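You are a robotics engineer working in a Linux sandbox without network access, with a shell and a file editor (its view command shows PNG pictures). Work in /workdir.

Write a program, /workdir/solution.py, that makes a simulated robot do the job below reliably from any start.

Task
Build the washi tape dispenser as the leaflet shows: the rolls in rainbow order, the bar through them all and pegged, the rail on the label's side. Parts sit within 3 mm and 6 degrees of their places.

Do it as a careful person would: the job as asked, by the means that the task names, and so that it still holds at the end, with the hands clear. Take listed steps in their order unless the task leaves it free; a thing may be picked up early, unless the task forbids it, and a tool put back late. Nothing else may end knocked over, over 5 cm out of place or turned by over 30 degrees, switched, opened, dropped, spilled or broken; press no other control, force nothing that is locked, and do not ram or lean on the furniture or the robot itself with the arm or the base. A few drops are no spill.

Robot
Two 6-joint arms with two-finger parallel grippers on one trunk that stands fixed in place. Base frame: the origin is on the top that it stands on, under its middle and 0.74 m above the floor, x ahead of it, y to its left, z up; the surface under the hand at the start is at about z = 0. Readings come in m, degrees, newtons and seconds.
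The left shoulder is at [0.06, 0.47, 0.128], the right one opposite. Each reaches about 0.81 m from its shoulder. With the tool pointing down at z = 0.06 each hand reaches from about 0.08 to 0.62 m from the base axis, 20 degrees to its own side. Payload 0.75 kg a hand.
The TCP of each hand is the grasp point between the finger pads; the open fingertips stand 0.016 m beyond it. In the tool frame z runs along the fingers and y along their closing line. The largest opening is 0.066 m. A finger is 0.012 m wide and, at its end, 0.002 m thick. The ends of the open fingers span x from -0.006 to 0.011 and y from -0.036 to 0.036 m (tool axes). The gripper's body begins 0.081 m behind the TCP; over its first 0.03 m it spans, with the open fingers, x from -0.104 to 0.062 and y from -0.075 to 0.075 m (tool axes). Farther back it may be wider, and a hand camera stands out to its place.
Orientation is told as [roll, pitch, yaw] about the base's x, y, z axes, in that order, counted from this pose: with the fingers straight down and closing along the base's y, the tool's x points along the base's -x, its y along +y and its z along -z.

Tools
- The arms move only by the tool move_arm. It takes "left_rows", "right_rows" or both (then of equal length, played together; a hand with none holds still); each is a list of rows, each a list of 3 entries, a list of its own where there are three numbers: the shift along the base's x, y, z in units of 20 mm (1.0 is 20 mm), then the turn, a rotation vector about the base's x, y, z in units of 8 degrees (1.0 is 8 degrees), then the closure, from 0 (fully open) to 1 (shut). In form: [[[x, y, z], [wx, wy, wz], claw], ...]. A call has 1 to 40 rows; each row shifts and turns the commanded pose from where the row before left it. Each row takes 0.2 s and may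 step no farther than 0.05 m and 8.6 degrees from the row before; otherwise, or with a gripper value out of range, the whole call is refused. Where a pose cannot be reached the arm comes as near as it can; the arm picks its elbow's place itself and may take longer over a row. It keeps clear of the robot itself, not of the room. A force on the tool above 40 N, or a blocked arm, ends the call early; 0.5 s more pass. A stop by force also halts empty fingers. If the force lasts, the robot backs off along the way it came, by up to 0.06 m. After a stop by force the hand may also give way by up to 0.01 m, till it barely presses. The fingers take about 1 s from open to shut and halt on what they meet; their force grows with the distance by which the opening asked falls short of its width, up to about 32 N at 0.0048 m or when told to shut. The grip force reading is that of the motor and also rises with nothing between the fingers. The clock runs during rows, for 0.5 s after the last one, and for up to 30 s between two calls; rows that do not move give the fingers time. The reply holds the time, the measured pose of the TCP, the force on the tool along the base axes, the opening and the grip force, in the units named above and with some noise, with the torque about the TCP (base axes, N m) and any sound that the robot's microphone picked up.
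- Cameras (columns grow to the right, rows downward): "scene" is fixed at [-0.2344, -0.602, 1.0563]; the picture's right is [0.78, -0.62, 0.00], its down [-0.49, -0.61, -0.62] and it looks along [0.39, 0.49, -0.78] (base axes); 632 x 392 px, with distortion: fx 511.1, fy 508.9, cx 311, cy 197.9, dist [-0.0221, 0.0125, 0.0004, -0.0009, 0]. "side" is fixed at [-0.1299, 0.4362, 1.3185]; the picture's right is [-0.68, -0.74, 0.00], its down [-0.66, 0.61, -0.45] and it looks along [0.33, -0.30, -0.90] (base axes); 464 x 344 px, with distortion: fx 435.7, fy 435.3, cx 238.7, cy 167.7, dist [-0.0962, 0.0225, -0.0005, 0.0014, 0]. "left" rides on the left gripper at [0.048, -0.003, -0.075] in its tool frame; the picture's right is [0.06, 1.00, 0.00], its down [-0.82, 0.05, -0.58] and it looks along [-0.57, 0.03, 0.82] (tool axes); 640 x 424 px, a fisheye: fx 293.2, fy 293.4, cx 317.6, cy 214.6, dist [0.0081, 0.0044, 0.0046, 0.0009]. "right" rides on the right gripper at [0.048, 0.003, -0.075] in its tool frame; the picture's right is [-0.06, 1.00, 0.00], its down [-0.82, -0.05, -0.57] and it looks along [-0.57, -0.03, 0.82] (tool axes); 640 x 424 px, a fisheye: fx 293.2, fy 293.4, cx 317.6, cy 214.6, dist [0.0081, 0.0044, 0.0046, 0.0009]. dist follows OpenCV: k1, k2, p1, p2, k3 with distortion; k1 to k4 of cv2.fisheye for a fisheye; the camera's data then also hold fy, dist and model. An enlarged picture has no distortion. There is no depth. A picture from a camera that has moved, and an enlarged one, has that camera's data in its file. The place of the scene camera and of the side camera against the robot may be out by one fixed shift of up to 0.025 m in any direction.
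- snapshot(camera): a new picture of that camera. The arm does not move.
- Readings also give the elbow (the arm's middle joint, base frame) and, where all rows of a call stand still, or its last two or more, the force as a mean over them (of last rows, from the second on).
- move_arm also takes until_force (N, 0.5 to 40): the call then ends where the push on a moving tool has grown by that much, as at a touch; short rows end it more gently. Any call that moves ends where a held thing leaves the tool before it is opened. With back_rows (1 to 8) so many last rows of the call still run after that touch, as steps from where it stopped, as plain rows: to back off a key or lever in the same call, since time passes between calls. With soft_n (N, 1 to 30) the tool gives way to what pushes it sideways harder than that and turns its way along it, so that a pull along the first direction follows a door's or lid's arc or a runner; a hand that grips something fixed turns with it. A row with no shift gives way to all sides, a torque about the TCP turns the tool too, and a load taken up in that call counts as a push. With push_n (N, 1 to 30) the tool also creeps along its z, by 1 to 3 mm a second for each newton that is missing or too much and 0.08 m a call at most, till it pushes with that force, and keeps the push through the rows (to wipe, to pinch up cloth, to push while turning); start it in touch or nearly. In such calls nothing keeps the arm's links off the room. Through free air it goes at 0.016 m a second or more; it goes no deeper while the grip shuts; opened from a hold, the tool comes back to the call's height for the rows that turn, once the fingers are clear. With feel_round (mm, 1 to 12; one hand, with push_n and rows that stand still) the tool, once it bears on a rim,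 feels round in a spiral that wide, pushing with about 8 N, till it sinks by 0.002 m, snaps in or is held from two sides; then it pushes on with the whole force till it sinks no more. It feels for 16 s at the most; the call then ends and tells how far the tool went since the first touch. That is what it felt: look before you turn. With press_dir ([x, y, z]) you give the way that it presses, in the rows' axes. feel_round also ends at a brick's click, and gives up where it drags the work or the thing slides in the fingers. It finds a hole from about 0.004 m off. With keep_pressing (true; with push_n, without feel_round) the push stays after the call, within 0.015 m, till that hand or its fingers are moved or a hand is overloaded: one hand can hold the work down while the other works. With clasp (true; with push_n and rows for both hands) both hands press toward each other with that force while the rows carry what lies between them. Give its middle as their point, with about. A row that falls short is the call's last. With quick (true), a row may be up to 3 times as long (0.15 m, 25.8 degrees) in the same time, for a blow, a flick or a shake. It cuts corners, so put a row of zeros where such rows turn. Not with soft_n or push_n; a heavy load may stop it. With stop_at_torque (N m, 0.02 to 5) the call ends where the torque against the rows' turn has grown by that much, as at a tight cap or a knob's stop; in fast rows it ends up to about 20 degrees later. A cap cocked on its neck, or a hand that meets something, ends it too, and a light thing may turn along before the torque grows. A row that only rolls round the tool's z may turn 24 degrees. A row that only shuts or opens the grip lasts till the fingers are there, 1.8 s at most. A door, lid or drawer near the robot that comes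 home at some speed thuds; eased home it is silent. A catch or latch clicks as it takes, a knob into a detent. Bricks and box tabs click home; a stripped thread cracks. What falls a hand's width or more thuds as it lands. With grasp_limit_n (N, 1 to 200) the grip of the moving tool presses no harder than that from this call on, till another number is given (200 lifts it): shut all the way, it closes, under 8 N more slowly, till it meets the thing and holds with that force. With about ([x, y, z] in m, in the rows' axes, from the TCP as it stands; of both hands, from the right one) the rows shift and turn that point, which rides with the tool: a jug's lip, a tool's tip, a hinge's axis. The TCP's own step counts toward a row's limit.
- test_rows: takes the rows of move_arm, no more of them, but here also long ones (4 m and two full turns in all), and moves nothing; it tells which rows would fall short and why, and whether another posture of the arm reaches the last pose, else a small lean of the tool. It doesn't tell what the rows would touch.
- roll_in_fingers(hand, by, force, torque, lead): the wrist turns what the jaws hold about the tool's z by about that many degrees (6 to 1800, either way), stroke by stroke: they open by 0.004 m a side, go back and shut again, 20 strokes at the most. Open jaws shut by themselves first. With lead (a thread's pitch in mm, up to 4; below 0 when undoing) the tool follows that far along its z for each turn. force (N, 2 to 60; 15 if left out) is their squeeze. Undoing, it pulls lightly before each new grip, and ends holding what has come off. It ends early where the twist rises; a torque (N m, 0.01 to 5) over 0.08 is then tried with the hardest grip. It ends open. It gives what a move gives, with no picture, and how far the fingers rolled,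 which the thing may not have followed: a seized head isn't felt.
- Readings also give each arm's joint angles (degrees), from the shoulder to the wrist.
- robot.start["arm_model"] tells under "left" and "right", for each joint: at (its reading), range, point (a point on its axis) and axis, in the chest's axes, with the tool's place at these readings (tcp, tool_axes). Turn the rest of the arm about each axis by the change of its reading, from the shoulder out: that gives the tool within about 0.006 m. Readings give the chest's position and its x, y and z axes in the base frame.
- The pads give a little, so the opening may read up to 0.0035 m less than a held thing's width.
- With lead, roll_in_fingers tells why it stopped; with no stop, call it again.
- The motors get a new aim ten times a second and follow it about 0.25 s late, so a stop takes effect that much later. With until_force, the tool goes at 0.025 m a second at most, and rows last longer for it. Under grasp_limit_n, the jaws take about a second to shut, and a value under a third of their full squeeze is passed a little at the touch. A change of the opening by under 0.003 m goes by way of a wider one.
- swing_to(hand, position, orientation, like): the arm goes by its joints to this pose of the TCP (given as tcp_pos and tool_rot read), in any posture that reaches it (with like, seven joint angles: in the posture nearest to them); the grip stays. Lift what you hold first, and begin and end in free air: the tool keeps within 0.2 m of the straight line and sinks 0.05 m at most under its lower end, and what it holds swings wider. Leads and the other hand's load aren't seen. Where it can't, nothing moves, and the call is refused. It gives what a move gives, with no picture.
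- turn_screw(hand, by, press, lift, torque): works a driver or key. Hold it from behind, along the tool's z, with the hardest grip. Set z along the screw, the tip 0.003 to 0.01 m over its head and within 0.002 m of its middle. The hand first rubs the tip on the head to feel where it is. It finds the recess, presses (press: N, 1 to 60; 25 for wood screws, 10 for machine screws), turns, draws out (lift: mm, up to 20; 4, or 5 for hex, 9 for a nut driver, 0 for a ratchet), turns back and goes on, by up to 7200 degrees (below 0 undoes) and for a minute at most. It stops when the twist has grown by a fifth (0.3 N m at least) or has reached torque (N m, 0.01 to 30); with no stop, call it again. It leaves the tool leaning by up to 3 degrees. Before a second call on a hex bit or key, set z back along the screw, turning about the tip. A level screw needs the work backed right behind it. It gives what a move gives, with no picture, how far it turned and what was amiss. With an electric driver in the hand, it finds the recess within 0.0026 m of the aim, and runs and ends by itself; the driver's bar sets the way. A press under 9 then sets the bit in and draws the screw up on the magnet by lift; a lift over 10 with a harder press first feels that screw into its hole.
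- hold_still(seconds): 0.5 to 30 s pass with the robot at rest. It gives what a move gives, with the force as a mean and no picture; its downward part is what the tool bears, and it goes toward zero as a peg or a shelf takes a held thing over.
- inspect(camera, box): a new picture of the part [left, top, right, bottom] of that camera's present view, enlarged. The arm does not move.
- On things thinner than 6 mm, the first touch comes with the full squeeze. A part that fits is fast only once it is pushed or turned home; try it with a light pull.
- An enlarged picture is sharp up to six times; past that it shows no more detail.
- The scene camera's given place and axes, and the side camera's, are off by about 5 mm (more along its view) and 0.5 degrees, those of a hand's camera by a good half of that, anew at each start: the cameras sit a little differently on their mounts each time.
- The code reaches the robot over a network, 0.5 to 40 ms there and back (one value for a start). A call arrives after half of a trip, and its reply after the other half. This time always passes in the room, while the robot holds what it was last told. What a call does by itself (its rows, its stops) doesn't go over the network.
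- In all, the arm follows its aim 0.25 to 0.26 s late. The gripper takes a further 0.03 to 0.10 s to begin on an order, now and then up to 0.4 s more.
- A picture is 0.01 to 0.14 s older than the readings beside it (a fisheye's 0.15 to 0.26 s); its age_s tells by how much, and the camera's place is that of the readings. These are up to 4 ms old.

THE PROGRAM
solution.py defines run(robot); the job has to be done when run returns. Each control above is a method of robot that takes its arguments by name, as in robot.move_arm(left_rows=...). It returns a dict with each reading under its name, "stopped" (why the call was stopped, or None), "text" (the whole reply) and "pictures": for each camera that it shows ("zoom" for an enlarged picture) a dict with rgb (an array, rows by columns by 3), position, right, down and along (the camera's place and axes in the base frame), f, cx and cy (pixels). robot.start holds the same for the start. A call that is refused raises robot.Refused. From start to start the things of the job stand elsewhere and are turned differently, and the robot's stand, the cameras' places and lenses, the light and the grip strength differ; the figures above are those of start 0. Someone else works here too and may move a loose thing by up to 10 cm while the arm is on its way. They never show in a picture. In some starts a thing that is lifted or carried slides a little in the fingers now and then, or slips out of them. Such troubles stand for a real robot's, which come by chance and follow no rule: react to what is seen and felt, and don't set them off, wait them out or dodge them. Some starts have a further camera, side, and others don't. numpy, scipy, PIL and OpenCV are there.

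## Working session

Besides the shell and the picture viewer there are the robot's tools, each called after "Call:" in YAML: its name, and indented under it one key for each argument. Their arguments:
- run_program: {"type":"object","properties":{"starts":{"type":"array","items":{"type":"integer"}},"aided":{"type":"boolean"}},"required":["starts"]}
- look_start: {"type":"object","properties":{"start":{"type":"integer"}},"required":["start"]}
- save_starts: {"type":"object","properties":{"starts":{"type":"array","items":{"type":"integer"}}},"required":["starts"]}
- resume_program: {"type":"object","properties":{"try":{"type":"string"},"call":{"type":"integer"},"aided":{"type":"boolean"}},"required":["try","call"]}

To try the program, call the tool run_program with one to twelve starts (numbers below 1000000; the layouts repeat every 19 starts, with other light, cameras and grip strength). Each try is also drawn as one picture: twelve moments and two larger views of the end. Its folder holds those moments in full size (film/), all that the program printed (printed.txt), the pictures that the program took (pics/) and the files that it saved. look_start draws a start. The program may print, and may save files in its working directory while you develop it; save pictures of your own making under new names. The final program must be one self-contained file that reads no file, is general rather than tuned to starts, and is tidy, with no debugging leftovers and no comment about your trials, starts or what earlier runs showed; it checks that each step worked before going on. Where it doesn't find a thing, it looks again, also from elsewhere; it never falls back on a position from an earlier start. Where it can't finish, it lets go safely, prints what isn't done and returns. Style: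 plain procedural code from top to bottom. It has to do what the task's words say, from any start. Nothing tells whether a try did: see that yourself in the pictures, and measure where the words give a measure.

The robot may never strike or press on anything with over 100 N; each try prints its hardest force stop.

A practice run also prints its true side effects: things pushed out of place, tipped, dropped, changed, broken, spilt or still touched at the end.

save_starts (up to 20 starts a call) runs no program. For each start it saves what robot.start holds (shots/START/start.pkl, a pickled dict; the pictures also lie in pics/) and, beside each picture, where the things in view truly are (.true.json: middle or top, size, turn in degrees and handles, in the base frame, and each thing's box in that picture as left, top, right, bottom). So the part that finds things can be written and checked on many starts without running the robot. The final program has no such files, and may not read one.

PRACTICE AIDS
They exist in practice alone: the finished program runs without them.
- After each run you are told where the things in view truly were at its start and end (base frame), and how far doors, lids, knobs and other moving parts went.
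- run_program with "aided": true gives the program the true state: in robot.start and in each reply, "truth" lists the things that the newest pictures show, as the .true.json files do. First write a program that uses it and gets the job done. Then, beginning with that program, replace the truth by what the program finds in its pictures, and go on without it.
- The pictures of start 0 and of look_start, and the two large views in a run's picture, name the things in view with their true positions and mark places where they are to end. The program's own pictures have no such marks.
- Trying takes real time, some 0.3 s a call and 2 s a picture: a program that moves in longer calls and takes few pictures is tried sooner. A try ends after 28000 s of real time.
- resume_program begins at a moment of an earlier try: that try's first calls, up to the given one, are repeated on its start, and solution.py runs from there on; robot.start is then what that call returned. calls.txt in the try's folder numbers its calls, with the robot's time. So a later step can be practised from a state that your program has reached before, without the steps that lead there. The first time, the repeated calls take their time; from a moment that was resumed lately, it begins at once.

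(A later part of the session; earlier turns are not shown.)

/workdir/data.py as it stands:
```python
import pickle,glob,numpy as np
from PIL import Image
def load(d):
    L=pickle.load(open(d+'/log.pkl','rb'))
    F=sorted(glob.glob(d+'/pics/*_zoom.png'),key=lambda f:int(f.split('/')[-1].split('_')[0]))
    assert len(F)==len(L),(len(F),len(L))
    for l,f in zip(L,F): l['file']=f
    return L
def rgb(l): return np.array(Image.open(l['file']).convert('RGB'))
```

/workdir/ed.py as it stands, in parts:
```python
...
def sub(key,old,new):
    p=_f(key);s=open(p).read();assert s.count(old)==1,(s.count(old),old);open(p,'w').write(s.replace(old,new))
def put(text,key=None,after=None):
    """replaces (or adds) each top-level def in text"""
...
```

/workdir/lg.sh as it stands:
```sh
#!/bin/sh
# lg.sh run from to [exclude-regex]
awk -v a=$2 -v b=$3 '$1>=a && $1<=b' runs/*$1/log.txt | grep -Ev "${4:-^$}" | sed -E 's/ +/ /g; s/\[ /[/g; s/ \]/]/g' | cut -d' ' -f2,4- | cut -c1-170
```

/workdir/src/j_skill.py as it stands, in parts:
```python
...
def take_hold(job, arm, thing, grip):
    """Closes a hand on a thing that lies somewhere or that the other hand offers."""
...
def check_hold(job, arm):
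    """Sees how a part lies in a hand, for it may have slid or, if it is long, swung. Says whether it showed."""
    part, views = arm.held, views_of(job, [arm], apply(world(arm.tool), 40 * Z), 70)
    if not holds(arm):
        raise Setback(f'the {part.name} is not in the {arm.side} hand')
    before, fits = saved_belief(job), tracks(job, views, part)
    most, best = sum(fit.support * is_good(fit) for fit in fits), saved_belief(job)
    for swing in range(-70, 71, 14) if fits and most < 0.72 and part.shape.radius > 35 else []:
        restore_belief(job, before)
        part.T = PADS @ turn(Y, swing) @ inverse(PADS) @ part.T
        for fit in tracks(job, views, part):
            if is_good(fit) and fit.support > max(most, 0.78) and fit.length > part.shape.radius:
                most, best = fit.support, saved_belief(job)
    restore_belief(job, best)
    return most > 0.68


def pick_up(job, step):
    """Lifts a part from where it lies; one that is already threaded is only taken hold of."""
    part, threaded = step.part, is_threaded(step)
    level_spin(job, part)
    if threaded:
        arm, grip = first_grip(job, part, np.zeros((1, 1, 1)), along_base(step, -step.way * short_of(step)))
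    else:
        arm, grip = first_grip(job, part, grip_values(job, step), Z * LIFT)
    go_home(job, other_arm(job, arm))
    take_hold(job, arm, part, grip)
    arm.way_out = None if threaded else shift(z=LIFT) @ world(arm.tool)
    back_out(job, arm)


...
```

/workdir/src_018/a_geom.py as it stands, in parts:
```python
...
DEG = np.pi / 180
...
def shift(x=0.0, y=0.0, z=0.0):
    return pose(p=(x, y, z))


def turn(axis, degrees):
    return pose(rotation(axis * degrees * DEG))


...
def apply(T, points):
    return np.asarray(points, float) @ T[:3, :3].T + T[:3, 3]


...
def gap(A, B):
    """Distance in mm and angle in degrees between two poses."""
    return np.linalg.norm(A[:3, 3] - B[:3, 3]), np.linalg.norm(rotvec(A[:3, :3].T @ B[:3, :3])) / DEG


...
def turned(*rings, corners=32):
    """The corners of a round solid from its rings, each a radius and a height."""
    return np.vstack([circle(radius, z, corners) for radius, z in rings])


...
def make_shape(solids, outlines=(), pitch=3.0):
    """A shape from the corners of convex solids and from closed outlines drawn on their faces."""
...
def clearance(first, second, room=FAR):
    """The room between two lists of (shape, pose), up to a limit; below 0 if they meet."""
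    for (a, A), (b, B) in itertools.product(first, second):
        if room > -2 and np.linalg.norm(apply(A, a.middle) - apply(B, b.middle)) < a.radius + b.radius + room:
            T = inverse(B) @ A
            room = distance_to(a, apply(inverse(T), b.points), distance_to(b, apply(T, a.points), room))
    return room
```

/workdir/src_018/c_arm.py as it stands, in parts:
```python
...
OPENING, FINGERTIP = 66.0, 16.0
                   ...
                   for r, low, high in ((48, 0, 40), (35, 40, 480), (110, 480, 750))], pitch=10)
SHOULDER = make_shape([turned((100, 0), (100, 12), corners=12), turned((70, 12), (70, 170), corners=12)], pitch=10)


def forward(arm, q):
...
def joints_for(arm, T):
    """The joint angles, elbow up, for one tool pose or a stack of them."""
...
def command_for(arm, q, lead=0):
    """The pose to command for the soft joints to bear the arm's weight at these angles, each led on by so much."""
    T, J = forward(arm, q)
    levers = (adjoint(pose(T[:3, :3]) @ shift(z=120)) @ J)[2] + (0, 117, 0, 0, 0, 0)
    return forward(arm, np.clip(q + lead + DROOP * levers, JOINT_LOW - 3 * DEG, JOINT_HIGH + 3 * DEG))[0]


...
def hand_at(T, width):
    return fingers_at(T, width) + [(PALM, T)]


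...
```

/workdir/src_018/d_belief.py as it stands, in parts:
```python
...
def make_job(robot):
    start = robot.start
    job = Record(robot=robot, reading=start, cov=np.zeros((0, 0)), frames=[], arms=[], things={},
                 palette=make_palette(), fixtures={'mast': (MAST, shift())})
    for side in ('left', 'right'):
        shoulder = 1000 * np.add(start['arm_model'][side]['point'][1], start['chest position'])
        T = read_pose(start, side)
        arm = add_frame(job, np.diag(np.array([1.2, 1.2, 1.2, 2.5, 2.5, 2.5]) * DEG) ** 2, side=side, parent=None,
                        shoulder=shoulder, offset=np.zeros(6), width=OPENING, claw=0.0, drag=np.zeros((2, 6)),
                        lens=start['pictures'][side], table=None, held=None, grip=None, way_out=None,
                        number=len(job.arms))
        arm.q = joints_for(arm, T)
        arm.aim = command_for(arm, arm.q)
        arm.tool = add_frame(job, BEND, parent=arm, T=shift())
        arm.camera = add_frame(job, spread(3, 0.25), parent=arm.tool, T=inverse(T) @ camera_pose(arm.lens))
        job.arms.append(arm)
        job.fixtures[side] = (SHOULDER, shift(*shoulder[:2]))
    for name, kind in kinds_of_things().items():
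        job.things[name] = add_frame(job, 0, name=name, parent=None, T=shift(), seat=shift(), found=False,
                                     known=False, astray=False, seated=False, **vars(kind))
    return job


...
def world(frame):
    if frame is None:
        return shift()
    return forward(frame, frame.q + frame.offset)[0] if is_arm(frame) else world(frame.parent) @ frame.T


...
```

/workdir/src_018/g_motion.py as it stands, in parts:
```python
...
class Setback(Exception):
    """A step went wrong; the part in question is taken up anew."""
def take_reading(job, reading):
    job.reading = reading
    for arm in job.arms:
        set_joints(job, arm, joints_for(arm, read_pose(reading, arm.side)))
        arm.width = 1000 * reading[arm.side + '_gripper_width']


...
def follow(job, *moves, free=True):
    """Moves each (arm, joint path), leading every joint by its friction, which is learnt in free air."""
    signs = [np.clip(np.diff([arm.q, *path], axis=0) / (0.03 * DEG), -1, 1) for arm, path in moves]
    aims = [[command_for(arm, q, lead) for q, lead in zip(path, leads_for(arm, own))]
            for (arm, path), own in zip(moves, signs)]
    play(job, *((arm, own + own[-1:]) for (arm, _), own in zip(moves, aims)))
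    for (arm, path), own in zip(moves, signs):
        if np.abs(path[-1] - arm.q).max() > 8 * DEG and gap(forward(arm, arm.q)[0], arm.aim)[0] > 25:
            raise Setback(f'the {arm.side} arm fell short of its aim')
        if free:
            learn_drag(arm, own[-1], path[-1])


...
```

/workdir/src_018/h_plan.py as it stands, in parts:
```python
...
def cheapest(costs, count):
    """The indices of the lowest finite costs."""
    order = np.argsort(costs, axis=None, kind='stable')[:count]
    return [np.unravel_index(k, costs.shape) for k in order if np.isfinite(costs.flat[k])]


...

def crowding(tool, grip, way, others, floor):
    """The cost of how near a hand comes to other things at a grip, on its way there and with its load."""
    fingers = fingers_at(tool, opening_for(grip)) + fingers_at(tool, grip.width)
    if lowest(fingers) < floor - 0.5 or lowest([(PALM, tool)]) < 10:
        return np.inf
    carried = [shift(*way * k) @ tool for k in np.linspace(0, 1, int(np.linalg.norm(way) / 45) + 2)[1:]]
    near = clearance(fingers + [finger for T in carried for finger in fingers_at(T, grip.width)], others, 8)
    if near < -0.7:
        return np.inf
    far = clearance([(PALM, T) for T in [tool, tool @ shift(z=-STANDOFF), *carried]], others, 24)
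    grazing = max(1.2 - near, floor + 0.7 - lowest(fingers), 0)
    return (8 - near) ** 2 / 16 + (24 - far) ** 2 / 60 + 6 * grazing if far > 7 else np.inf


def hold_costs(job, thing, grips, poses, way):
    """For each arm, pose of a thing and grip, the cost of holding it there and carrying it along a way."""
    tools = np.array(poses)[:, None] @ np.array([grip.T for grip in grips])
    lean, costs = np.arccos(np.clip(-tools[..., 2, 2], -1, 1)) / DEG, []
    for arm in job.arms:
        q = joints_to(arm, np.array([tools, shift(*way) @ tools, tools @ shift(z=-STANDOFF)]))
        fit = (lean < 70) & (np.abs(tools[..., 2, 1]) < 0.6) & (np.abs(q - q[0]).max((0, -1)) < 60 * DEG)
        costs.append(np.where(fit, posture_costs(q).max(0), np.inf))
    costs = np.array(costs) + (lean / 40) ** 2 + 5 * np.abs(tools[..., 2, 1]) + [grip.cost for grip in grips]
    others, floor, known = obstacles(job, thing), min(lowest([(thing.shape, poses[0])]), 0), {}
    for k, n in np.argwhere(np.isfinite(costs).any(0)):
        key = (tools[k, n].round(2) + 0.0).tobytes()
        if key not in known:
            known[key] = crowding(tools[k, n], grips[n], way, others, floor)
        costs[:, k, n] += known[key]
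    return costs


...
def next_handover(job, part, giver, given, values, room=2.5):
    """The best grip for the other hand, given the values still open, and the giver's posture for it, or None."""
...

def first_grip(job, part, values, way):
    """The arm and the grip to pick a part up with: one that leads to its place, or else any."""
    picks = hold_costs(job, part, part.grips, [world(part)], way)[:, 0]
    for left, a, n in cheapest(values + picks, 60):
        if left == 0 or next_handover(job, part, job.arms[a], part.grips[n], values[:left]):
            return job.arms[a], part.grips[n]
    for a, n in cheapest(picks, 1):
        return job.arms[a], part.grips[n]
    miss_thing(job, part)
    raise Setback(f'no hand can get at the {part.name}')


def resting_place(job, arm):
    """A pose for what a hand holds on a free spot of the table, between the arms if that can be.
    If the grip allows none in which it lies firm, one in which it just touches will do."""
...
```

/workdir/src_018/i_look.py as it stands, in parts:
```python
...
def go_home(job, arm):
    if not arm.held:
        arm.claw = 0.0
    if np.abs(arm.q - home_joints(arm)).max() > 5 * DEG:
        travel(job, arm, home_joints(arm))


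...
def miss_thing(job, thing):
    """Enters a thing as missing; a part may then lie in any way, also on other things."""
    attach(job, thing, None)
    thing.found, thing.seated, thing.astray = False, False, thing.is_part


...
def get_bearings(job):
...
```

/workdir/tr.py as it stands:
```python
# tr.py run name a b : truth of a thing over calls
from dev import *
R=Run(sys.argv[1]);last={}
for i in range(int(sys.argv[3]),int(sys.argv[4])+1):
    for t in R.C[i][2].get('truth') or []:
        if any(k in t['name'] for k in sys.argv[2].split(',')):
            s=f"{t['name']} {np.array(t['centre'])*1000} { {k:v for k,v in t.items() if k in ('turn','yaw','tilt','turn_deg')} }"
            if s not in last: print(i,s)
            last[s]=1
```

```bash
cd /workdir && cat src/i_look.py; cat > t4.py <<'EOF'
from dev import *
import json
B,OK=pickle.load(open('v/bound.pkl','rb'))
P=np.vstack([apply(T,s.points[::k]) for (s,T),k in zip(hand_at(shift(),66),(5,5,2))]);print(len(P),[len(s.points) for s,T in hand_at(shift(),66)])
def room(T,sh,R,H):
    p=apply(T,P)-[*sh[:2],0];r=np.hypot(p[:,0],p[:,1]);return min(np.maximum(r-R,p[:,2]-H).min(),np.maximum(r-50,p[:,2]-170).min())
for R,H in((110,90),(110,88),(108,86)):
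    print(R,H,np.percentile([room(T,sh,R,H) for n,q,T,sh in B if abs(T[1,3])>220],[0,5,25,50,75,90,95,100]),min(room(T,sh,R,H) for n,q,T,sh in OK if q[2]>2.1))
for n,q,T,sh in B:
    if abs(T[1,3])>220 and room(T,sh,110,90)>6: print(q/DEG,T[:3,3]-[*sh[:2],0],T[:3,2],round(room(T,sh,110,90)),round(apply(T,P)[:,2].min()))
EOF
./py t4.py
```

```text
# ---------------------------------------------------------------- looking round

SURVEY = ((140, 300, 520), (140, 290, 370), (140, 200, 230), (140, 130, 90),
          (410, 200, 110), (410, 220, 240), (410, 290, 370), (410, 300, 520))


def free_arms(job):
    return [arm for arm in job.arms if not arm.held]


def go_home(job, arm):
    if not arm.held:
        arm.claw = 0.0
    if np.abs(arm.q - home_joints(arm)).max() > 5 * DEG:
        travel(job, arm, home_joints(arm))


def views_of(job, arms, spot, reach):
    """Once the arms are at rest, their views of what lies within reach of a spot."""
    take_reading(job, job.robot.hold_still(seconds=0.5))
    views = []
    for arm in arms:
        x, y, z = apply(inverse(world(arm.camera)), spot)
        views.append(take_view(job, arm, np.clip(reach / abs(z), 0.2, 0.9), np.clip((x / z, y / z), -0.6, 0.6)))
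    return views


def go_and_see(job, points, sides, distance, reach, earlier=()):
    """Takes a free hand's camera to where it sees the points anew. Returns that view in a list, or no view."""
    point = viewpoint(job, free_arms(job), points, sides, distance, [view.eye for view in earlier])
    if point is None:
        return []
    travel(job, point.arm, point.q)
    return views_of(job, [point.arm], points.mean(0), reach)


def survey(job):
    """Views of the whole table from both hands."""
    views = []
    for y, x, to in SURVEY:
        tools = [tool_looking(arm, (x, s * y, 335), (to, s * y, 0), X) for arm, s in zip(job.arms, (1, -1))]
        follow(job, *((arm, joint_line(arm, arm.q, joints_to(arm, T))) for arm, T in zip(job.arms, tools)))
        views += [take_view(job, arm, 0.9) for arm in job.arms]
    follow(job, *((arm, joint_line(arm, arm.q, home_joints(arm))) for arm in job.arms))
    return views


def tracks(job, views, thing):
    """The fits of a thing in those of some views that can tell."""
    fits = []
    for view in views:
        recall(job, view)
        fits.append(track(job, view, thing))
    return [fit for fit in fits if fit]


def miss_thing(job, thing):
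    """Enters a thing as missing; a part may then lie in any way, also on other things."""
    attach(job, thing, None)
    thing.found, thing.seated, thing.astray = False, False, thing.is_part


def review(job, views):
    """Follows the loose things through some views and looks for those that are not where they were."""
    for thing in sorted(found_things(job), key=lambda thing: -thing.shape.radius):
        fits = tracks(job, views, thing) if thing.parent is None else []
        if fits and not any(map(is_good, fits)):
            miss_thing(job, thing)
    for thing in 2 * list(job.things.values()):
        if not thing.found:
            find(job, views, thing)
    take_reading(job, job.reading)


def search(job, thing):
    """Looks for a missing thing where it was last, then at its holder, then all over the table."""
    for spot in [world(each)[:3, 3] for each in (thing, job.things.get(thing.home)) if each]:
        if spot.any() and not thing.found:
            views = []
            for side in (Y, -Y):
                views += go_and_see(job, circle(60, 25, 8, spot), [Z + 0.3 * side], 280, 220, views)
            review(job, views)
    if not thing.found and len(free_arms(job)) == 2:
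        for arm in job.arms:
            go_home(job, arm)
        review(job, survey(job))
    if not thing.found:
        raise Setback(f'the {thing.name} is not to be seen')


def lose(job, thing):
    miss_thing(job, thing)
    raise Setback(f'the {thing.name} is not where it was')


def follow_base(job, views, base):
    """Follows the base and the parts on it through some views; it is lost if they mostly don't fit."""
    fits = tracks(job, views, base)
    if not any(map(is_good, fits)):
        loosen(job, base, level_doubt(base, (2, 2, 0), (0, 0, 1)))
    fits += [fit for thing in found_things(job) if thing.parent is base for fit in tracks(job, views, thing)]
    if sum(fit.length * (is_good(fit) - 0.35) for fit in fits) <= 0:
        lose(job, base)


def find_label(job, base):
    """Turns the base's axes so that its brass label faces -y."""
    lead, views = 0, []
    for attempt, s in enumerate(3 * BOTH):
        label = block(range(-30, 31, 5), [41 * s], (11, 13, 15))
        side = s * world(base)[:3, 1] + 0.8 * Z
        for view in go_and_see(job, apply(world(base), label), [side], 190, 110, views):
            views.append(view)
            follow_base(job, [view], base)
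            points = apply(relative(job, base, view.arm.camera)[0], label)
            if s * unit(relative(job, view.arm.camera, base)[0][:3, 3] - label.mean(0))[1] > 0.4:
                lead += s * (sample(likeness(job, view, 'brass'), project(view, points)[None]).mean() - 0.2)
        if attempt and abs(lead) > 0.08:
            turn_over(job, base, turn(Z, 180 * (lead > 0)))
            return
    raise Setback('the label is not to be seen')


def examine(job, part):
    """Looks at a part from near and from several sides, till it is sure how the part lies."""
    T, views, good = world(part), [], 0
    face = T[:3, np.argmin(part.shape.high - part.shape.low)] * (0.8 if part.shape is CHEEK else 0.3)
    for s in 2 * BOTH:
        new = go_and_see(job, apply(T, part.shape.points[::5]), [Z + s * face], 170, part.shape.radius + 50, views)
        good += sum(map(is_good, tracks(job, new, part)))
        views += new
        if good > 1 and choose_twin(job, views, part):
            return
        if len(views) > 1 and not good:
            break
    lose(job, part)


def get_to_know(job, thing):
    """Finds a thing if need be and sees from near how it lies."""
    if not thing.found:
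        search(job, thing)
    if not thing.known:
        (examine if thing.is_part else find_label)(job, thing)
    thing.known = True


def get_bearings(job):
    views = survey(job)
    for arm in job.arms:
        arm.table = table_tone([view for view in views if view.arm is arm])
        seat_camera(job, take_view(job, arm, 0.45, (0, -0.2)))
    find_leaflet(job, views)
    review(job, views)
    find_leaflet(job, views)
    for thing in found_things(job):
        thing.known = thing.shape is ROLL and abs(world(thing)[2, 2]) < 0.1
382 [512, 512, 352]
110 90 [-14.8   -6.46  -2.31   0.06   2.48   5.09   8.04  21.3 ] -12.211354195406813
110 88 [-14.8   -5.56  -1.18   1.21   3.72   5.79   8.8   21.3 ] -12.211354195406813
108 86 [-14.8   -4.4    0.77   3.12   5.69   7.7   10.18  21.3 ] -12.211354195406813
[-118.21  -27.91  135.4    14.86   93.18  -10.01] [  9.92 -89.76 127.72] [ 0.39  0.18 -0.9 ] 13 103
[-48.31  23.51 126.2   21.06  80.56  77.84] [140.04 -50.76  28.53] [-0.21  0.77 -0.61] 7 -6
[131.83  -0.68 138.45 -30.96  71.07  24.09] [ -8.66 155.45  54.97] [ 0.62  0.04 -0.79] 11 24
[-25.76  -7.35 130.59  -1.87  99.47  -6.11] [ 65.92 -38.96 120.35] [-0.62  0.27 -0.73] 14 106
[ 16.    -8.07 139.58   8.28  55.03 -50.74] [147.4   66.81  34.97] [-0.14  0.08 -0.99] 7 14
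[-26.87 -31.73 135.13 -14.49  98.28  32.49] [ 29.89 -70.61 139.25] [-0.43 -0.06 -0.9 ] 15 111
[145.71  -3.28 137.8  -31.52  89.27 -81.42] [ -6.26 130.7   99.97] [ 0.78  0.1  -0.62] 17 68
[ 42.33  -4.27 128.14 -14.07  96.29  72.74] [107.01  32.15 118.24] [-0.3  -0.6  -0.74] 8 83
[-11.14 -22.6  133.4  -16.79  97.36   3.43] [ 59.18 -69.98 135.76] [-0.5  -0.19 -0.84] 11 112
[111.53 -14.07 133.83 -20.9  106.29  55.25] [ 45.84  70.22 148.23] [ 0.57 -0.51 -0.64] 21 112
[ 52.08 -37.78 136.13  15.09 101.4  -45.28] [-13.89  65.15 144.97] [-0.41 -0.11 -0.91] 10 116
[ 65.68 -36.18 136.16  11.41  91.8    0.28] [ -5.22  84.39 131.36] [-0.26 -0.1  -0.96] 12 109
[-126.63  -43.44  143.36   47.8   106.33   56.95] [109.43 -90.88 181.28] [ 0.8  -0.11 -0.59] 10 150
[-150.88  -40.57  138.2    14.12   96.87  -38.3 ] [-19.35 -66.19 133.07] [ 0.33 -0.09 -0.94] 12 106
[-80.5  -15.83 133.07 -15.3   92.18 120.92] [-37.37 -95.84 117.28] [-0.34  0.42 -0.84] 10 92
[ 79.97 -14.27 133.32 -14.13  96.32   9.26] [ 60.64  64.53 121.17] [ 0.14 -0.6  -0.79] 8 98
[-68.92  -7.48 130.09  15.05  93.85 -73.82] [ 83.5  -72.69 114.73] [ 0.03  0.63 -0.78] 9 81
[123.2  -10.64 132.17  -1.11  95.76  -5.9 ] [-39.62  67.55 112.88] [ 0.35 -0.5  -0.8 ] 8 98
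[-134.57  -19.8   135.27   17.95   98.2   -37.15] [  0.89 -85.91 129.24] [ 0.59  0.17 -0.79] 7 97
[ -4.22 -30.23 135.48  14.51  99.74 -49.29] [ 56.13  45.32 138.37] [-0.39  0.28 -0.88] 11 108
[-20.45  -7.38 140.55  13.87  57.52  -0.45] [150.74 -13.09  33.41] [-0.09  0.25 -0.96] 13 12
[ -83.25  -14.54  140.73  -19.92   55.59 -103.95] [ -36.37 -170.43   55.29] [-0.28 -0.03 -0.96] 8 36
[-53.11  -7.81 141.37  31.04  87.92 -81.16] [120.3   11.27  95.43] [ 0.07  0.76 -0.65] 8 59
[-14.38 -18.18 132.36 -13.27  96.53 -10.99] [ 64.56 -63.58 128.83] [-0.54 -0.1  -0.84] 7 111
[ 67.94  -4.44 132.27  17.21  94.94  64.99] [-23.37  99.11 109.42] [-0.52 -0.49 -0.7 ] 13 80
```

```bash
cd /workdir && cat > t5.py <<'EOF'
import json,glob,numpy as np
for n in range(20):
    T={}
    for f in glob.glob(f'shots/{n}/**/*.true.json',recursive=True):
        d=json.load(open(f))
        for t in (d if isinstance(d,list) else d.get('things',d)):
            T[t['name'],tuple(t.get('centre',t.get('middle')))]=t
    L=sorted((round(1000*np.hypot(c[0]-.06,abs(c[1])-.47)),name.split()[-1]) for name,c in T)
    print(n,L[:3],'mast',sorted((round(1000*np.hypot(*c[:2])),name.split()[-1]) for name,c in T)[:1])
EOF
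./py t5.py; cat exp/dbg.py; sed -n 1,200p src/b_parts.py
```

```text
0 [(279, 'roll'), (305, 'roll'), (331, 'bar')] mast [(121, 'roll')]
1 [(161, 'roll'), (210, 'roll'), (261, 'roll')] mast [(172, 'roll')]
2 [(204, 'roll'), (211, 'roll'), (228, 'roll')] mast [(140, 'base')]
3 [(265, 'roll'), (299, 'roll'), (303, 'bar')] mast [(212, 'base')]
4 [(154, 'bar'), (202, 'rail'), (210, 'roll')] mast [(134, 'peg')]
5 [(149, 'roll'), (182, 'roll'), (223, 'roll')] mast [(225, 'bar')]
6 [(210, 'roll'), (225, 'bar'), (236, 'rest')] mast [(251, 'peg')]
7 [(208, 'roll'), (228, 'roll'), (235, 'bar')] mast [(281, 'peg')]
8 [(234, 'peg'), (234, 'roll'), (241, 'peg')] mast [(97, 'roll')]
9 [(237, 'bar'), (240, 'rest'), (245, 'rail')] mast [(113, 'peg')]
10 [(248, 'roll'), (275, 'bar'), (278, 'roll')] mast [(198, 'base')]
11 [(190, 'roll'), (220, 'roll'), (257, 'roll')] mast [(158, 'roll')]
12 [(226, 'roll'), (265, 'roll'), (280, 'bar')] mast [(235, 'base')]
13 [(139, 'roll'), (173, 'bar'), (188, 'roll')] mast [(208, 'base')]
14 [(198, 'roll'), (227, 'peg'), (231, 'roll')] mast [(149, 'roll')]
15 [(169, 'rail'), (184, 'bar'), (273, 'roll')] mast [(151, 'peg')]
16 [(195, 'roll'), (214, 'roll'), (253, 'holder')] mast [(176, 'base')]
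17 [(218, 'peg'), (231, 'bar'), (238, 'rest')] mast [(207, 'base')]
18 [(230, 'bar'), (235, 'rest'), (242, 'rail')] mast [(165, 'peg')]
19 [(278, 'roll'), (304, 'roll'), (331, 'bar')] mast [(121, 'roll')]


import traceback
np.set_printoptions(precision=1,suppress=True,linewidth=220)
DBG=Record(job=None,log=None,states=None,depth=0,quiet=0)
def log(*a):
    j=DBG.job;print(f"{j.robot.n:4d} {j.reading['clock']:5.0f}"+' '*DBG.depth,*a,file=DBG.log,flush=True)
def s6(v): return np.r_[v[:3],v[3:]/DEG]
def snap(job):
    ix={id(f):k for k,f in enumerate(job.frames)}
    return np.float32(job.cov),[{k:(ix.get(id(v)) if k in('parent','held') else v) for k,v in vars(f).items() if k in('T','parent','held','q','offset','width','table','found','known','astray','seated','drag','grip','claw')} for f in job.frames],job.fixtures.get('leaflet',(0,None))[1]
def hook(name,before=None,after=None):
    f=globals()[name]
    def g(*a,**k):
        if before: log(name,before(*a,**k))
        DBG.depth+=1;t=time.process_time()
        try: r=f(*a,**k)
        except Setback as e:
            if not hasattr(e,'told'): e.told=1;log('SETBACK',e)
            raise
        finally: DBG.depth-=1
        m=after(r,*a,**k) if after else None
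        t=time.process_time()-t
        if m is not None: log(name,'->',m,'[%.0fs]'%t if t>3 else '')
        return r
    globals()[name]=g
def _job(r,robot):
    DBG.job=r;DBG.log=open('log.txt','w');DBG.states=open('states.pkl','wb')
def _view(v,job,arm,*a,**k):
    v.n=job.robot.n;pickle.dump((v.n,snap(job)),DBG.states);DBG.states.flush()
_tracks=tracks
def tracks(job,views,thing):
    fits=[];o=[]
    for v in views:
        recall(job,v);A=relative(job,thing,v.arm.camera)[0];f=_tracks(job,[v],thing);fits+=f
        o.append(f'{v.arm.side[0]}{v.n}:'+('s%.2f c%.2f L%.0f d%.1f/%.1f'%(f[0].support,f[0].colour,f[0].length,*gap(A,f[0].T)) if f else '-'))
    if len(views)<5 and not (DBG.quiet and thing.name!='base' and all(map(is_good,fits))): log('see',thing.name,*o)
    return fits
_follow_base=follow_base
def follow_base(*a):
    DBG.quiet=1
    try: _follow_base(*a)
    finally: DBG.quiet=0
hook('wiggle',lambda j,s,*a:'%.1f'%short_of(s),lambda r,j,s,*a:'%.1f'%short_of(s))
def gtxt(g): return f'pad{apply(g.T,PADS[:3,3])} z{g.T[:3,2]} y{g.T[:3,1]}'
def err(arm,goal,point):
    T=world(arm.tool);return np.r_[apply(T@inverse(goal),point)-point,rotvec(T[:3,:3]@goal[:3,:3].T)/DEG]
hook('make_job',after=_job);hook('take_view',after=_view)
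hook('mount',lambda job,s:s.part.name,lambda r,job,s:f'DONE {s.part.name} {s6(off_seat(s))}')
hook('find',after=lambda r,job,v,t:f'{t.name} {world(t)[:3,3]} z{world(t)[:3,2]}' if r else f'{t.name} NO')
hook('choose_twin',after=lambda r,job,v,t:None if r else f'{t.name} UNSURE')
hook('take_hold',lambda job,a,t,g:f'{a.side} {t.name} {gtxt(g)} q{joints_to(a,world(t)@g.T)/DEG}',lambda r,job,a,t,g:f'width {a.width:.1f}')
hook('check_hold',after=lambda r,job,a:f'w{a.width:.1f} off{s6(step_of(inverse(PADS)@a.held.T@a.grip.T@PADS))}')
hook('settle',after=lambda r,job,a,g,p,*x,**k:f'{err(a,g,p)}' if r else None)
hook('slide',after=lambda r,job,a,g,*x,**k:f'{err(a,g,g[:3,3])}')
hook('watch',after=lambda r,job,s,*a:f'{s6(off_seat(s))}'+('' if all(r) else f' {r}'))
hook('fit_in',lambda job,s,a:f'{a.side} {gtxt(present_grip(a))} q{joints_to(a,tool_for(s,0))/DEG}')
hook('grip_values',after=lambda r,*a:r.min(2).ravel());hook('first_grip',after=lambda r,*a:'');hook('search',lambda j,t:t.name)
hook('put_down',lambda j,a:a.side);hook('base_shift',after=lambda r,*a:r and f'{s6(step_of(inverse(r[2][0])@r[2][-1]))}');hook('pass_gate',lambda j,s,a,g:g)
hook('post_watcher',after=lambda r,job,s,a:apply(inverse(world(s.base)),s.eyes[-1])-s.part.seat[:3,3] if len(a)>1 else 'NONE');hook('gives_way',after=lambda r,job,s,a,out,aside:f'{r} {out} {short_of(s):.1f} {aside}');hook('look_over',lambda *a:'',lambda r,job,S:'\n'+'\n'.join(f'{DBG.job.robot.n} 0 {s.part.name} {s.part.seated} {s6(off_seat(s))}' for s in S))
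_run=run
def run(robot):
    try: _run(Recorder(robot))
    except Exception: print(traceback.format_exc()[-700:])


# ---------------------------------------------------------------- the things of the job (mm)

RAINBOW = ('red', 'orange', 'yellow', 'green', 'blue', 'violet')
BOTH = (-1, 1)
HALF_TURNS = [turn(axis, 180) for axis in (X, Y, Z)]

POCKET_PITCH, CHEEK_X, HOLE_X = 19.15, 66.2, 79.1
BASE = make_shape(
    [block((-85, 85), (-39.8, 39.8), (7.4, 8))]
    + [block((-59, 59), (17.6 * s, 39.8 * s), (8, 19)) for s in BOTH]
    + [block((a * s, b * s), (-39.8, 39.8), (8, 23)) for s in BOTH for a, b in ((59, 61.7), (70.7, 85))]
    + [block((61.7 * s, 70.7 * s), (30.6 * t, 39.8 * t), (8, 23)) for s in BOTH for t in BOTH]
    + [np.vstack([block((-1.45, 1.45), (-14, 14), (8, 25.5)), block((-0.4, 0.4), (-14, 14), [29])])
       + X * k * POCKET_PITCH for k in range(-3, 4)])
CHEEK = make_shape(
    [block((-4, 4), (-30, 30), (-28.4, 20.8))] + [block((-4, 4), y, (20.8, 28.9)) for y in ((-30, -25.3), (-20, 30))],
    [(block([4 * s], (-7, 7), (-3.7, 6.4))[[0, 1, 3, 2]], X * s) for s in BOTH], pitch=2)
ROLL = make_shape([turned((21, -7.5), (21, 7.5), corners=48)], [(circle(16, 7.5 * s), Z * s) for s in BOTH])
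BAR = make_shape([np.vstack([block((-85.6, 85.6), (-5.9, 5.9), (-3.9, 3.9)), block((-91, 91), (-3.8, 3.8), (-2.1, 2.1))])],
                 [(circle(3.1, 3.9 * t, 16, (HOLE_X * s, 0)), Z * t) for s in BOTH for t in BOTH], pitch=2)
PEG = make_shape([turned((6.4, 0), (6.4, 10.8), (4, 13), corners=24),
                  turned((2.35, 0), (2.35, -10.4), (1.1, -14), corners=24)], pitch=1.5)
RAIL = make_shape([block((-80, 80), (-2, 2), (-5, 10))]
                  + [block(x, (-2, 2), (-10, -5)) for x in ((-80, -71), (-61.7, 61.7), (71, 80))])
BAR_REST = make_shape([block((-70, 70), (-45, 45), (0, 6))]
                      + [block((40 * s, 50 * s), y, (6, 13.8)) for s in BOTH for y in ((-40, -12), (15.7, 23.5), (28.5, 36.5))])
PARTS_HOLDER = make_shape([block((-105, 105), (-35, 35), (0, 6))]
                          + [block(x, (-35, 35), (6, 22)) for x in ((-105, -80), (-70, -25), (-15, 105))])
ROLL_HOLDER = make_shape([block((-150, 150), (-30, 30), (0, 7))]
                         + [block((-150, 150), (15 * s, 30 * s), (7, 14)) for s in BOTH], pitch=5)
LEAFLET = make_shape([np.vstack([block((-210, 210), (-96, 96), [0]), block((-210, 210), [0], [265])])], pitch=10)
WALL = make_shape([block((690, 800), (-900, 900), (0, 900))], pitch=900)

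# Each material's colour as ln(R/G), ln(B/G) and ln(G), less the table's: the means, then the deviations.
MATERIALS = {
    'table': ((0, 0, -0.15), (0.04, 0.045, 0.4)),
    'black': ((0.13, 0.15, -1.5), (0.07, 0.08, 0.5)),
    'white': ((0.17, 0.13, 0.3), (0.06, 0.06, 0.35)),
    'dark wood': ((0.44, -0.08, -0.98), (0.13, 0.12, 0.42)),
    'light wood': ((0.32, -0.18, 0.05), (0.07, 0.08, 0.4)),
    'brass': ((0.37, -0.65, -0.15), (0.12, 0.3, 0.5)),
    'red': ((0.94, 0.01, -0.6), (0.18, 0.1, 0.45)),
    'orange': ((0.6, -0.54, -0.15), (0.11, 0.19, 0.42)),
    'yellow': ((0.3, -0.66, 0.13), (0.06, 0.2, 0.42)),
    'green': ((-0.23, -0.32, -0.08), (0.12, 0.11, 0.45)),
    'blue': ((-0.19, 0.52, -0.3), (0.17, 0.15, 0.45)),
    'violet': ((0.44, 0.6, -0.52), (0.1, 0.17, 0.45)),
}


def make_kind(shape, material, rests, grips=(), same=(), twins=(), yaws=180, top_only=False, home=None):
    """rests: how it may lie, as (pose, doubt in height, doubt in tilt); same, twins: turns that leave it quite
    or nearly alike; yaws: the turn about the vertical after which it looks alike; home: its holder."""
    grips = [grip for grip in grips if clearance(fingers_at(grip.T, grip.width + 3), [(shape, shift())], 1) > 0.8]
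    return Record(shape=shape, material=material, rests=rests, grips=grips, same=[shift(), *same], twins=[*twins],
                  yaws=yaws, top_only=top_only, home=home, is_part=len(rests) > 1, is_round=len(same) > 4,
                  rough=spread(0.1, 0.1) if grips else spread(1.5, 0.7))


def grips_round(axis, point, width, short, cost=0.0, spins=(0,)):
    """Tool poses that close along an axis through a point, from all sides; the pads stay short of the point."""
    across = pose(np.c_[np.roll(axis, -1), axis, np.roll(axis, 1)], point)
    return [Record(T=turn(Z, spin) @ across @ turn(Y, side) @ turn(Z, flip) @ shift(z=-short) @ inverse(PADS),
                   width=width, cost=cost) for spin in spins for side in range(0, 360, 15) for flip in (0, 180)]


def kinds_of_things():
    over, flat, spins = turn(Y, 90), [(shift(), 0.1, 0.1)], range(0, 180, 15)
    all_round = [turn(Z, a) for a in range(0, 360, 15)]
    kinds = {'base': make_kind(BASE, 'dark wood', flat, grips_round(X, (0, 0, 23), 41.2, 0))}
    roll = make_kind(
        ROLL, None, [(shift(z=29) @ over, 1, 1.5), (shift(z=21), 3, 3)]
        + [(shift(z=26) @ turn(Y, 35 * s), 4, 20) for s in BOTH],
        grips_round(Y, (0, 0, 0), 42, 0, 0, spins) + grips_round(Y, (0, 0, 0), 42, 3.5, 3, spins)
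        + grips_round(Z, (0, 0, 0), 15, 19.5, 3),
        same=all_round[1:] + [T @ HALF_TURNS[0] for T in all_round], home='roll holder')
    kinds |= {colour + ' roll': Record(**vars(roll) | {'material': colour}) for colour in RAINBOW}
    kinds['roll holder'] = make_kind(ROLL_HOLDER, 'light wood', flat, top_only=True)
    kinds['bar'] = make_kind(
        BAR, 'light wood', [(T, 0.3, 0.3) for T in (shift(z=18), shift(z=4), shift(z=6) @ turn(X, 90))],
        [grip for x in (-83, -30, 30, 83) for grip in grips_round(Y, (x, 0, 0), 12, 0)]
        + grips_round(Y, (0, 0, 0), 12, 3) + grips_round(Z, (0, 0, 0), 8, 2, 1), same=HALF_TURNS, home='bar rest')
    for grip in kinds['bar'].grips:
        camera_looks_away = grip.T[0, 0] * grip.T[0, 3] < -40
        grip.cost += 4 * camera_looks_away
    kinds['first cheek'] = kinds['second cheek'] = make_kind(
        CHEEK, 'light wood', [(shift(z=35), 1, 1), (shift(z=4) @ over, 0.3, 0.5)]
        + [(shift(z=22) @ turn(Y, 55 * s), 8, 15) for s in BOTH],
        grips_round(X, (0, 0, 0), 8, 18) + grips_round(Y, (0, 0, 0), 60, 3, 4) + grips_round(Z, (0, 0, 0), 58, 3, 3),
        twins=[turn(X, a) @ turn(Z, b) for a in (0, 90, 180, 270) for b in (0, 180)][1:], home='parts holder')
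    kinds['parts holder'] = make_kind(PARTS_HOLDER, 'dark wood', flat, twins=HALF_TURNS[2:])
    kinds['bar rest'] = make_kind(BAR_REST, 'dark wood', flat, twins=HALF_TURNS[2:])
    kinds['rail'] = make_kind(
        RAIL, 'white', [(shift(z=16), 0.3, 1), (shift(z=2) @ turn(X, 90), 0.2, 0.2)],
        [grip for x in (-27, 0, 27)
         for grip in grips_round(Y, (x, 0, 0), 4, 1, abs(x) / 15) + grips_round(Z, (x, 0, 0), 20, 4.7, 3)],
        same=HALF_TURNS[2:], twins=HALF_TURNS[:1], top_only=True, home='bar rest')
    kinds['first peg'] = kinds['second peg'] = make_kind(
        PEG, 'brass', [(T, 0.5, 3) for T in (shift(z=6.5) @ over, shift(z=13) @ turn(Y, 180), shift(z=14))],
        grips_round(Y, (0, 0, 6.5), 13, 3.5, 0, spins) + grips_round(Y, (0, 0, -9), 5, 2.5, 1, spins)
        + grips_round(Z, (0, 0, -0.5), 27, 3.5, 4),
        same=all_round[1:], yaws=360)
    return kinds
```

```bash
cd /workdir && cat ed.py | head -50; cat > p.py <<'EOF'
from ed import *
sub('c_arm',"SHOULDER = make_shape([turned((100, 0), (100, 12), corners=12), turned((70, 12), (70, 170), corners=12)], pitch=10)\n",
"""SHOULDER = make_shape([turned((100, 0), (100, 12), corners=12), turned((70, 12), (70, 170), corners=12)], pitch=10)
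SHOULDER_ZONE = make_shape([turned((111, 0), (111, 90), corners=24), turned((60, 90), (60, 170), corners=12)], pitch=8)
""")
put('''
def reset_aim(job, arm):
    """Rows only shift an arm's command; this sets it outright, to where the arm is."""
    T = command_for(arm, arm.q)
    R = (T @ turn(Y, 180))[:3, :3]
    angles = np.array([np.arctan2(R[2, 1], R[2, 2]), -np.arcsin(R[2, 0]), np.arctan2(R[1, 0], R[0, 0])]) / DEG
    take_reading(job, job.robot.swing_to(hand=arm.side, position=(T[:3, 3] / 1000).tolist(), orientation=angles.tolist(),
                                         like=job.reading[arm.side + '_joint angles']))
    arm.aim = T
''','g_motion','take_reading')
sub('g_motion',"""            raise Setback(f'the {arm.side} arm fell short""","""            reset_aim(job, arm)
            raise Setback(f'the {arm.side} arm fell short""")
sub('j_skill',"""        go_home(job, arm)
""","""        go_home(job, arm)
        reset_aim(job, arm)
""")
sub('i_look',"""def get_bearings(job):
""","""def get_bearings(job):
    for arm in job.arms:
        reset_aim(job, arm)
""")
sub('h_plan',"""            known[key] = crowding(tools[k, n], grips[n], way, others, floor)
""","""            known[key] = crowding(tools[k, n], grips[n], way, others, floor) + shoulder_cost(job, tools[k, n])
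""")
put('''
def shoulder_cost(job, tool):
    """The cost of how near the open hand comes to the zones round the shoulders that the robot keeps it out of."""
    room = clearance(hand_at(tool, OPENING), [(SHOULDER_ZONE, shift(*arm.shoulder[:2])) for arm in job.arms], 22)
    return (22 - room) ** 2 / 40 if room > 0 else np.inf
''','h_plan','crowding')
put('''
def first_grip(job, part, values, way):
    """The arm and the grip to pick a part up with: one that leads to its place, or else any.
    Grips like those that were tried in vain come last."""
    picks = hold_costs(job, part, part.grips, [world(part)], way)[:, 0]
    for tool in part.tried:
        picks += [4 * np.less(gap(tool, world(part) @ grip.T), (15, 25)).all() for grip in part.grips]
    leading = ((a, n) for left, a, n in cheapest(values + picks, 60)
               if left == 0 or next_handover(job, part, job.arms[a], part.grips[n], values[:left]))
    for a, n in itertools.chain(leading, cheapest(picks, 1)):
        return job.arms[a], part.grips[n]
    miss_thing(job, part)
    raise Setback(f'no hand can get at the {part.name}')
''')
sub('j_skill',"""    take_hold(job, arm, part, grip)
    arm.way_out = None if""","""    part.tried.append(world(part) @ grip.T)
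    take_hold(job, arm, part, grip)
    part.tried.clear()
    arm.way_out = None if""")
sub('d_belief',"known=False, astray=False, seated=False, **","known=False, astray=False, seated=False, tried=[], **")
sub('d_belief',"""        arm.q = joints_for(arm, T)
        arm.aim = command_for(arm, arm.q)
""","""        arm.q, arm.aim = joints_for(arm, T), T
""")
EOF
python3 p.py; ls runs | grep 013 | tr '\n' ' '; ./lg.sh 018_start43 50 200 'see' | cut -c1-150
```

```text
import re,glob
def _f(key):
    return glob.glob(f'/workdir/src/{key}*.py')[0]
def sub(key,old,new):
    p=_f(key);s=open(p).read();assert s.count(old)==1,(s.count(old),old);open(p,'w').write(s.replace(old,new))
def put(text,key=None,after=None):
    """replaces (or adds) each top-level def in text"""
    for part in re.split(r'\n\n\n(?=def )',text.strip('\n')):
        name=re.match(r'def (\w+)',part).group(1)
        for p in sorted(glob.glob('/workdir/src/*.py')):
            s=open(p).read();m=re.search(r'^def %s\(.*?(?=\n\n\n|\n*\Z)'%name,s,re.S|re.M)
            if m: open(p,'w').write(s[:m.start()]+part+s[m.end():]);break
        else:
            for p in sorted(glob.glob('/workdir/src/*.py')) if after else []:
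                s=open(p).read();m=re.search(r'^def %s\(.*?(?=\n\n\n|\n*\Z)'%after,s,re.S|re.M)
                if m: open(p,'w').write(s[:m.end()]+'\n\n\n'+part+s[m.end():]);break
            else: open(_f(key),'a').write('\n\n'+part+'\n')
        after=name
def drop(*names):
    for name in names:
        for p in sorted(glob.glob('/workdir/src/*.py')):
            s=open(p).read();m=re.search(r'\n\n\ndef %s\(.*?(?=\n\n\n|\n*\Z)'%name,s,re.S)
            if m: open(p,'w').write(s[:m.start()]+s[m.end():]);break
        else: assert 0,name
def show(*names):
    s=''.join(open(p).read() for p in sorted(glob.glob('/workdir/src/*.py')))
    for name in names: print(re.search(r'^def %s\(.*?(?=\n\n\n|\n*\Z)'%name,s,re.S|re.M).group(0)+'\n')
if __name__=='__main__':
    import sys;show(*sys.argv[1:])
013_start19 013_start23 013_start27 013_start28 013_start31 013_start34 013_start35 013_start36 50 mount first cheek
56 grip_values -> [0. 0.1 4.1 4. 8. 8.1] 
56 first_grip -> 
56 take_hold left first cheek pad[0. 0. 18.] z[0. -0. -1.] y[-1. -0. 0.] q[-39.9 33.5 80.1 0.9 66.1 -47.1]
60 slide -> [1. -0.7 -1.9 -0. 0. 0.] 
63 slide -> [-0.6 0.9 -1.3 0.1 0.2 0.1] 
64 settle -> [-0.3 -0.4 0. -0.1 -0.1 0.2] 
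65 take_hold -> width 7.3 
66 slide -> [-0.2 0.7 1.9 0. -0.1 -0.1] 
68 check_hold -> w7.3 off[0.5 0. -0.5 -0.9 0.5 -0.] 
68 fit_in left pad[0. 0.5 17.5] z[0. 0. -1.] y[-1. 0. -0.] q[-60.6 35.5 76.4 -0.8 67.4 1.9]
70 post_watcher -> [4.2 182.8 152.8] 
73 watch -> [0.6 0.4 70.3 -0.7 -0.4 0.1] 
74 slide -> [0.2 0.5 -1.1 0.3 0.1 0.] 
74 pass_gate 15
75 slide -> [0.2 0.4 -0.9 0.2 -0. 0.1] 
78 watch -> [-0.8 -0.7 18.8 0.7 -0. -0.1] 
88 settle -> [1.2 -1. 0.3 -1.4 -0.3 -0.1] 
91 watch -> [-0.5 0.6 20.2 1.3 -0.5 0.1] 
97 settle -> [-0.5 -0.5 0.5 -1.2 -0.1 0.] 
98 slide -> [0.6 -2.4 6.7 -1.3 -0.6 0.1] 
98 wiggle 13.4
99 wiggle -> 10.3 
102 watch -> [-0.3 -10.2 8. -13.5 -0.4 -0.5] 
102 wiggle 15.1
103 wiggle -> 7.1 
106 watch -> [0.1 4. 12. -9.1 -0.2 -0.2] 
106 gives_way -> False 6 16.8 [0. 0. 0.] 
107 slide -> [0.6 0.8 -0.1 0. 0.2 0.1] 
108 post_watcher -> [112.5 126.5 84.] 
111 watch -> [-1. -1.3 20.3 0.2 -0.1 -0.4] 
115 settle -> [0.4 0.3 0.3 -0.6 -0.4 0.1] 
118 watch -> [-0.4 -0.5 20.2 0.7 -0. 0.] 
126 settle -> [-0.5 0.5 0.5 -0.5 -0.5 -0.1] 
127 slide -> [0.1 -1.7 5.9 -1.1 -0.9 -0.5] 
127 wiggle 12.6
128 wiggle -> 9.1 
131 watch -> [0.3 -5.2 10.4 -12.8 0.4 0.1] 
131 wiggle 17.2
132 wiggle -> 8.4 
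135 watch -> [0.4 0.3 10.5 -13.5 -0.6 -0.7] 
135 gives_way -> False 6 17.6 [0. 0. 0.] 
136 slide -> [11.8 -0.7 13.8 -3.5 -2.8 2.5] 
139 watch -> [-1.5 12.5 32.7 2.6 0.8 -0.9] 
147 settle -> [0.3 0.3 0.6 -0. -0.4 -0.2] 
150 watch -> [0. -0.2 20.7 0.6 0.7 -0.2] 
153 settle -> [-0.2 0.2 0.2 -0.1 -0.4 0.5] 
154 slide -> [0.9 -0.5 6.2 -1.8 0.9 1.8] 
154 wiggle 12.9
155 wiggle -> 5.7 
158 watch -> [0.2 0.7 7.9 -16.6 -2.1 -1.3] 
158 wiggle 16.7
159 wiggle -> 5.5 
162 watch -> [-21.8 4.9 7.2 -21.4 -3.5 -1.3] 
162 gives_way -> False 6 18.7 [0. -0.6 0.] 
163 slide -> [8.4 3.1 -0.2 3. -2.4 1.1] 
166 watch -> [-14.6 1.6 19.7 -1. 4.7 1.2] 
176 settle -> [-10.1 -5.9 0.1 2.8 0.8 -1.6] 
179 watch -> [11.6 0.5 20.5 -2.6 0.5 -1.6] [None, True] 
189 settle -> [0.6 0.7 -0.2 2.6 -1.3 -0.2] 
190 SETBACK stopped in row 5 (left hand): the force on the tool passed its limit at 40 N (the readings are from after the stop)
191 slide -> [3.1 -0.5 7. -0.3 -0.6 1.2] 
193 mount first cheek
195 check_hold -> w7.0 off[-4.2 -0.2 -5.4 0.3 89.4 0.1] 
195 grip_values -> [0. 0.6 4.6 4. 8. 8.6] 
198 check_hold -> w7.0 off[-4.2 -0.2 -5.7 0.2 89.2 0.] 
198 take_hold right first cheek pad[0. 9. -15.6] z[0. -0.5 0.9] y[1. 0. 0.] q[43.4 53.7 63.4 81.8 73.3 89.6]
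```

```bash
cd /workdir && cat pushes.py; ./py pushes.py 018 cheek | cut -c1-170; ./lg.sh 018_start43 75 106 'slide' | grep see | cut -c1-150;  ./py tr.py 018_start43 'base,cheek' 76 112 | cut -c1-200
```

```text
# pushes.py runglob part : believed nose offsets after first pushes
import sys,glob,re,numpy as np
nose={'cheek':28,'roll':0,'peg':14,'rail':10,'bar':0}[sys.argv[2]];O={'True':[],'False':[]}
for d in sorted(glob.glob(f'/workdir/runs/{sys.argv[1]}*')):
    name=''
    for l in open(d+'/log.txt'):
        w=l.split()
        if len(w)<4: continue
        if w[2]=='mount' and w[3]!='->': name=' '.join(w[3:])
        if w[2]=='watch': o=np.array(re.search(r'\[(.*?)\]',l).group(1).split(),float)
        if w[2]=='gives_way' and sys.argv[2] in name:
            O[w[4]].append(f"{d.split('start')[1]}{name[0]}({o[0]-nose*np.radians(o[4]):.1f} {o[1]+nose*np.radians(o[3]):.1f} {o[2]:.1f} y{o[5]:.1f} {w[5]}>{w[6]})")
for k,v in O.items(): print(k,len(v),*v)
True 48 39f(0.8 -0.4 6.7 y-0.0 6>6.8) 39f(1.0 -0.8 -0.6 y0.4 -3>-0.4) 39s(-0.2 -0.6 4.4 y0.1 6>4.6) 39s(-0.3 -0.5 -0.8 y0.2 -3>-0.7) 40f(-0.4 1.0 8.0 y-0.2 6>8.3) 40f(-0.
False 13 39s(-0.8 -5.1 10.5 y-0.2 6>15.4) 40s(-3.4 -0.5 15.5 y-0.2 6>15.8) 42f(-0.1 7.4 10.1 y0.0 6>16.4) 43f(0.2 -0.4 12.0 y-0.2 6>16.8) 43f(0.7 -6.3 10.5 y-0.7 6>17.6) 
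78 see base l77:s0.70 c0.79 L485 d0.9/0.3 r78:s0.75 c0.60 L581 d0.4/0.1
78 see first cheek l77:s0.87 c0.74 L147 d0.2/0.1
78 see first cheek r78:s0.91 c0.81 L138 d0.5/1.0
91 see base l90:s0.70 c0.80 L506 d0.4/0.2 r91:s0.77 c0.63 L578 d0.6/0.2
91 see first cheek l90:s0.88 c0.74 L147 d0.4/1.0
91 see first cheek r91:s0.92 c0.81 L133 d0.5/1.0
102 see base l101:s0.68 c0.77 L464 d0.4/0.1 r102:s0.76 c0.63 L574 d0.6/0.1
102 see first cheek l101:s0.77 c0.73 L138 d3.2/6.2
102 see first cheek r102:s0.85 c0.66 L104 d6.4/7.9
106 see base l105:s0.74 c0.86 L483 d0.6/0.4 r106:s0.77 c0.64 L553 d0.3/0.1
106 see first cheek l105:s0.87 c0.73 L153 d5.5/9.7
106 see first cheek r106:s0.90 c0.77 L103 d0.4/0.4
76 dispenser base [224.  39.  15.] {'yaw': -149.0, 'tilt': 0}
76 end cheek [391. 241.  35.] {'yaw': -81.0, 'tilt': 0}
76 end cheek [281.  75.  56.] {'yaw': -149.0, 'tilt': 0}
79 end cheek [281.  73.  56.] {'yaw': -149.0, 'tilt': 1}
80 end cheek [280.  73.  57.] {'yaw': -149.0, 'tilt': 1}
81 end cheek [280.  74.  57.] {'yaw': -149.0, 'tilt': 1}
83 end cheek [280.  75.  57.] {'yaw': -149.0, 'tilt': 0}
84 end cheek [281.  74.  57.] {'yaw': -149.0, 'tilt': 1}
86 end cheek [280.  75.  57.] {'yaw': -149.0, 'tilt': 1}
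87 end cheek [281.  73.  57.] {'yaw': -149.0, 'tilt': 1}
92 end cheek [281.  75.  57.] {'yaw': -149.0, 'tilt': 1}
94 end cheek [282.  74.  58.] {'yaw': -149.0, 'tilt': 1}
95 end cheek [280.  75.  58.] {'yaw': -150.0, 'tilt': 1}
96 end cheek [281.  74.  58.] {'yaw': -150.0, 'tilt': 1}
97 end cheek [280.  74.  58.] {'yaw': -149.0, 'tilt': 1}
98 end cheek [281.  73.  50.] {'yaw': -149.0, 'tilt': 5}
99 dispenser base [224.  40.  15.] {'yaw': -149.0, 'tilt': 0}
99 end cheek [278.  78.  48.] {'yaw': -150.0, 'tilt': 12}
103 end cheek [283.  70.  49.] {'yaw': -150.0, 'tilt': 9}
107 end cheek [281.  75.  57.] {'yaw': -149.0, 'tilt': 0}
108 end cheek [281.  75.  58.] {'yaw': -149.0, 'tilt': 0}
112 end cheek [282.  74.  58.] {'yaw': -149.0, 'tilt': 0}
```

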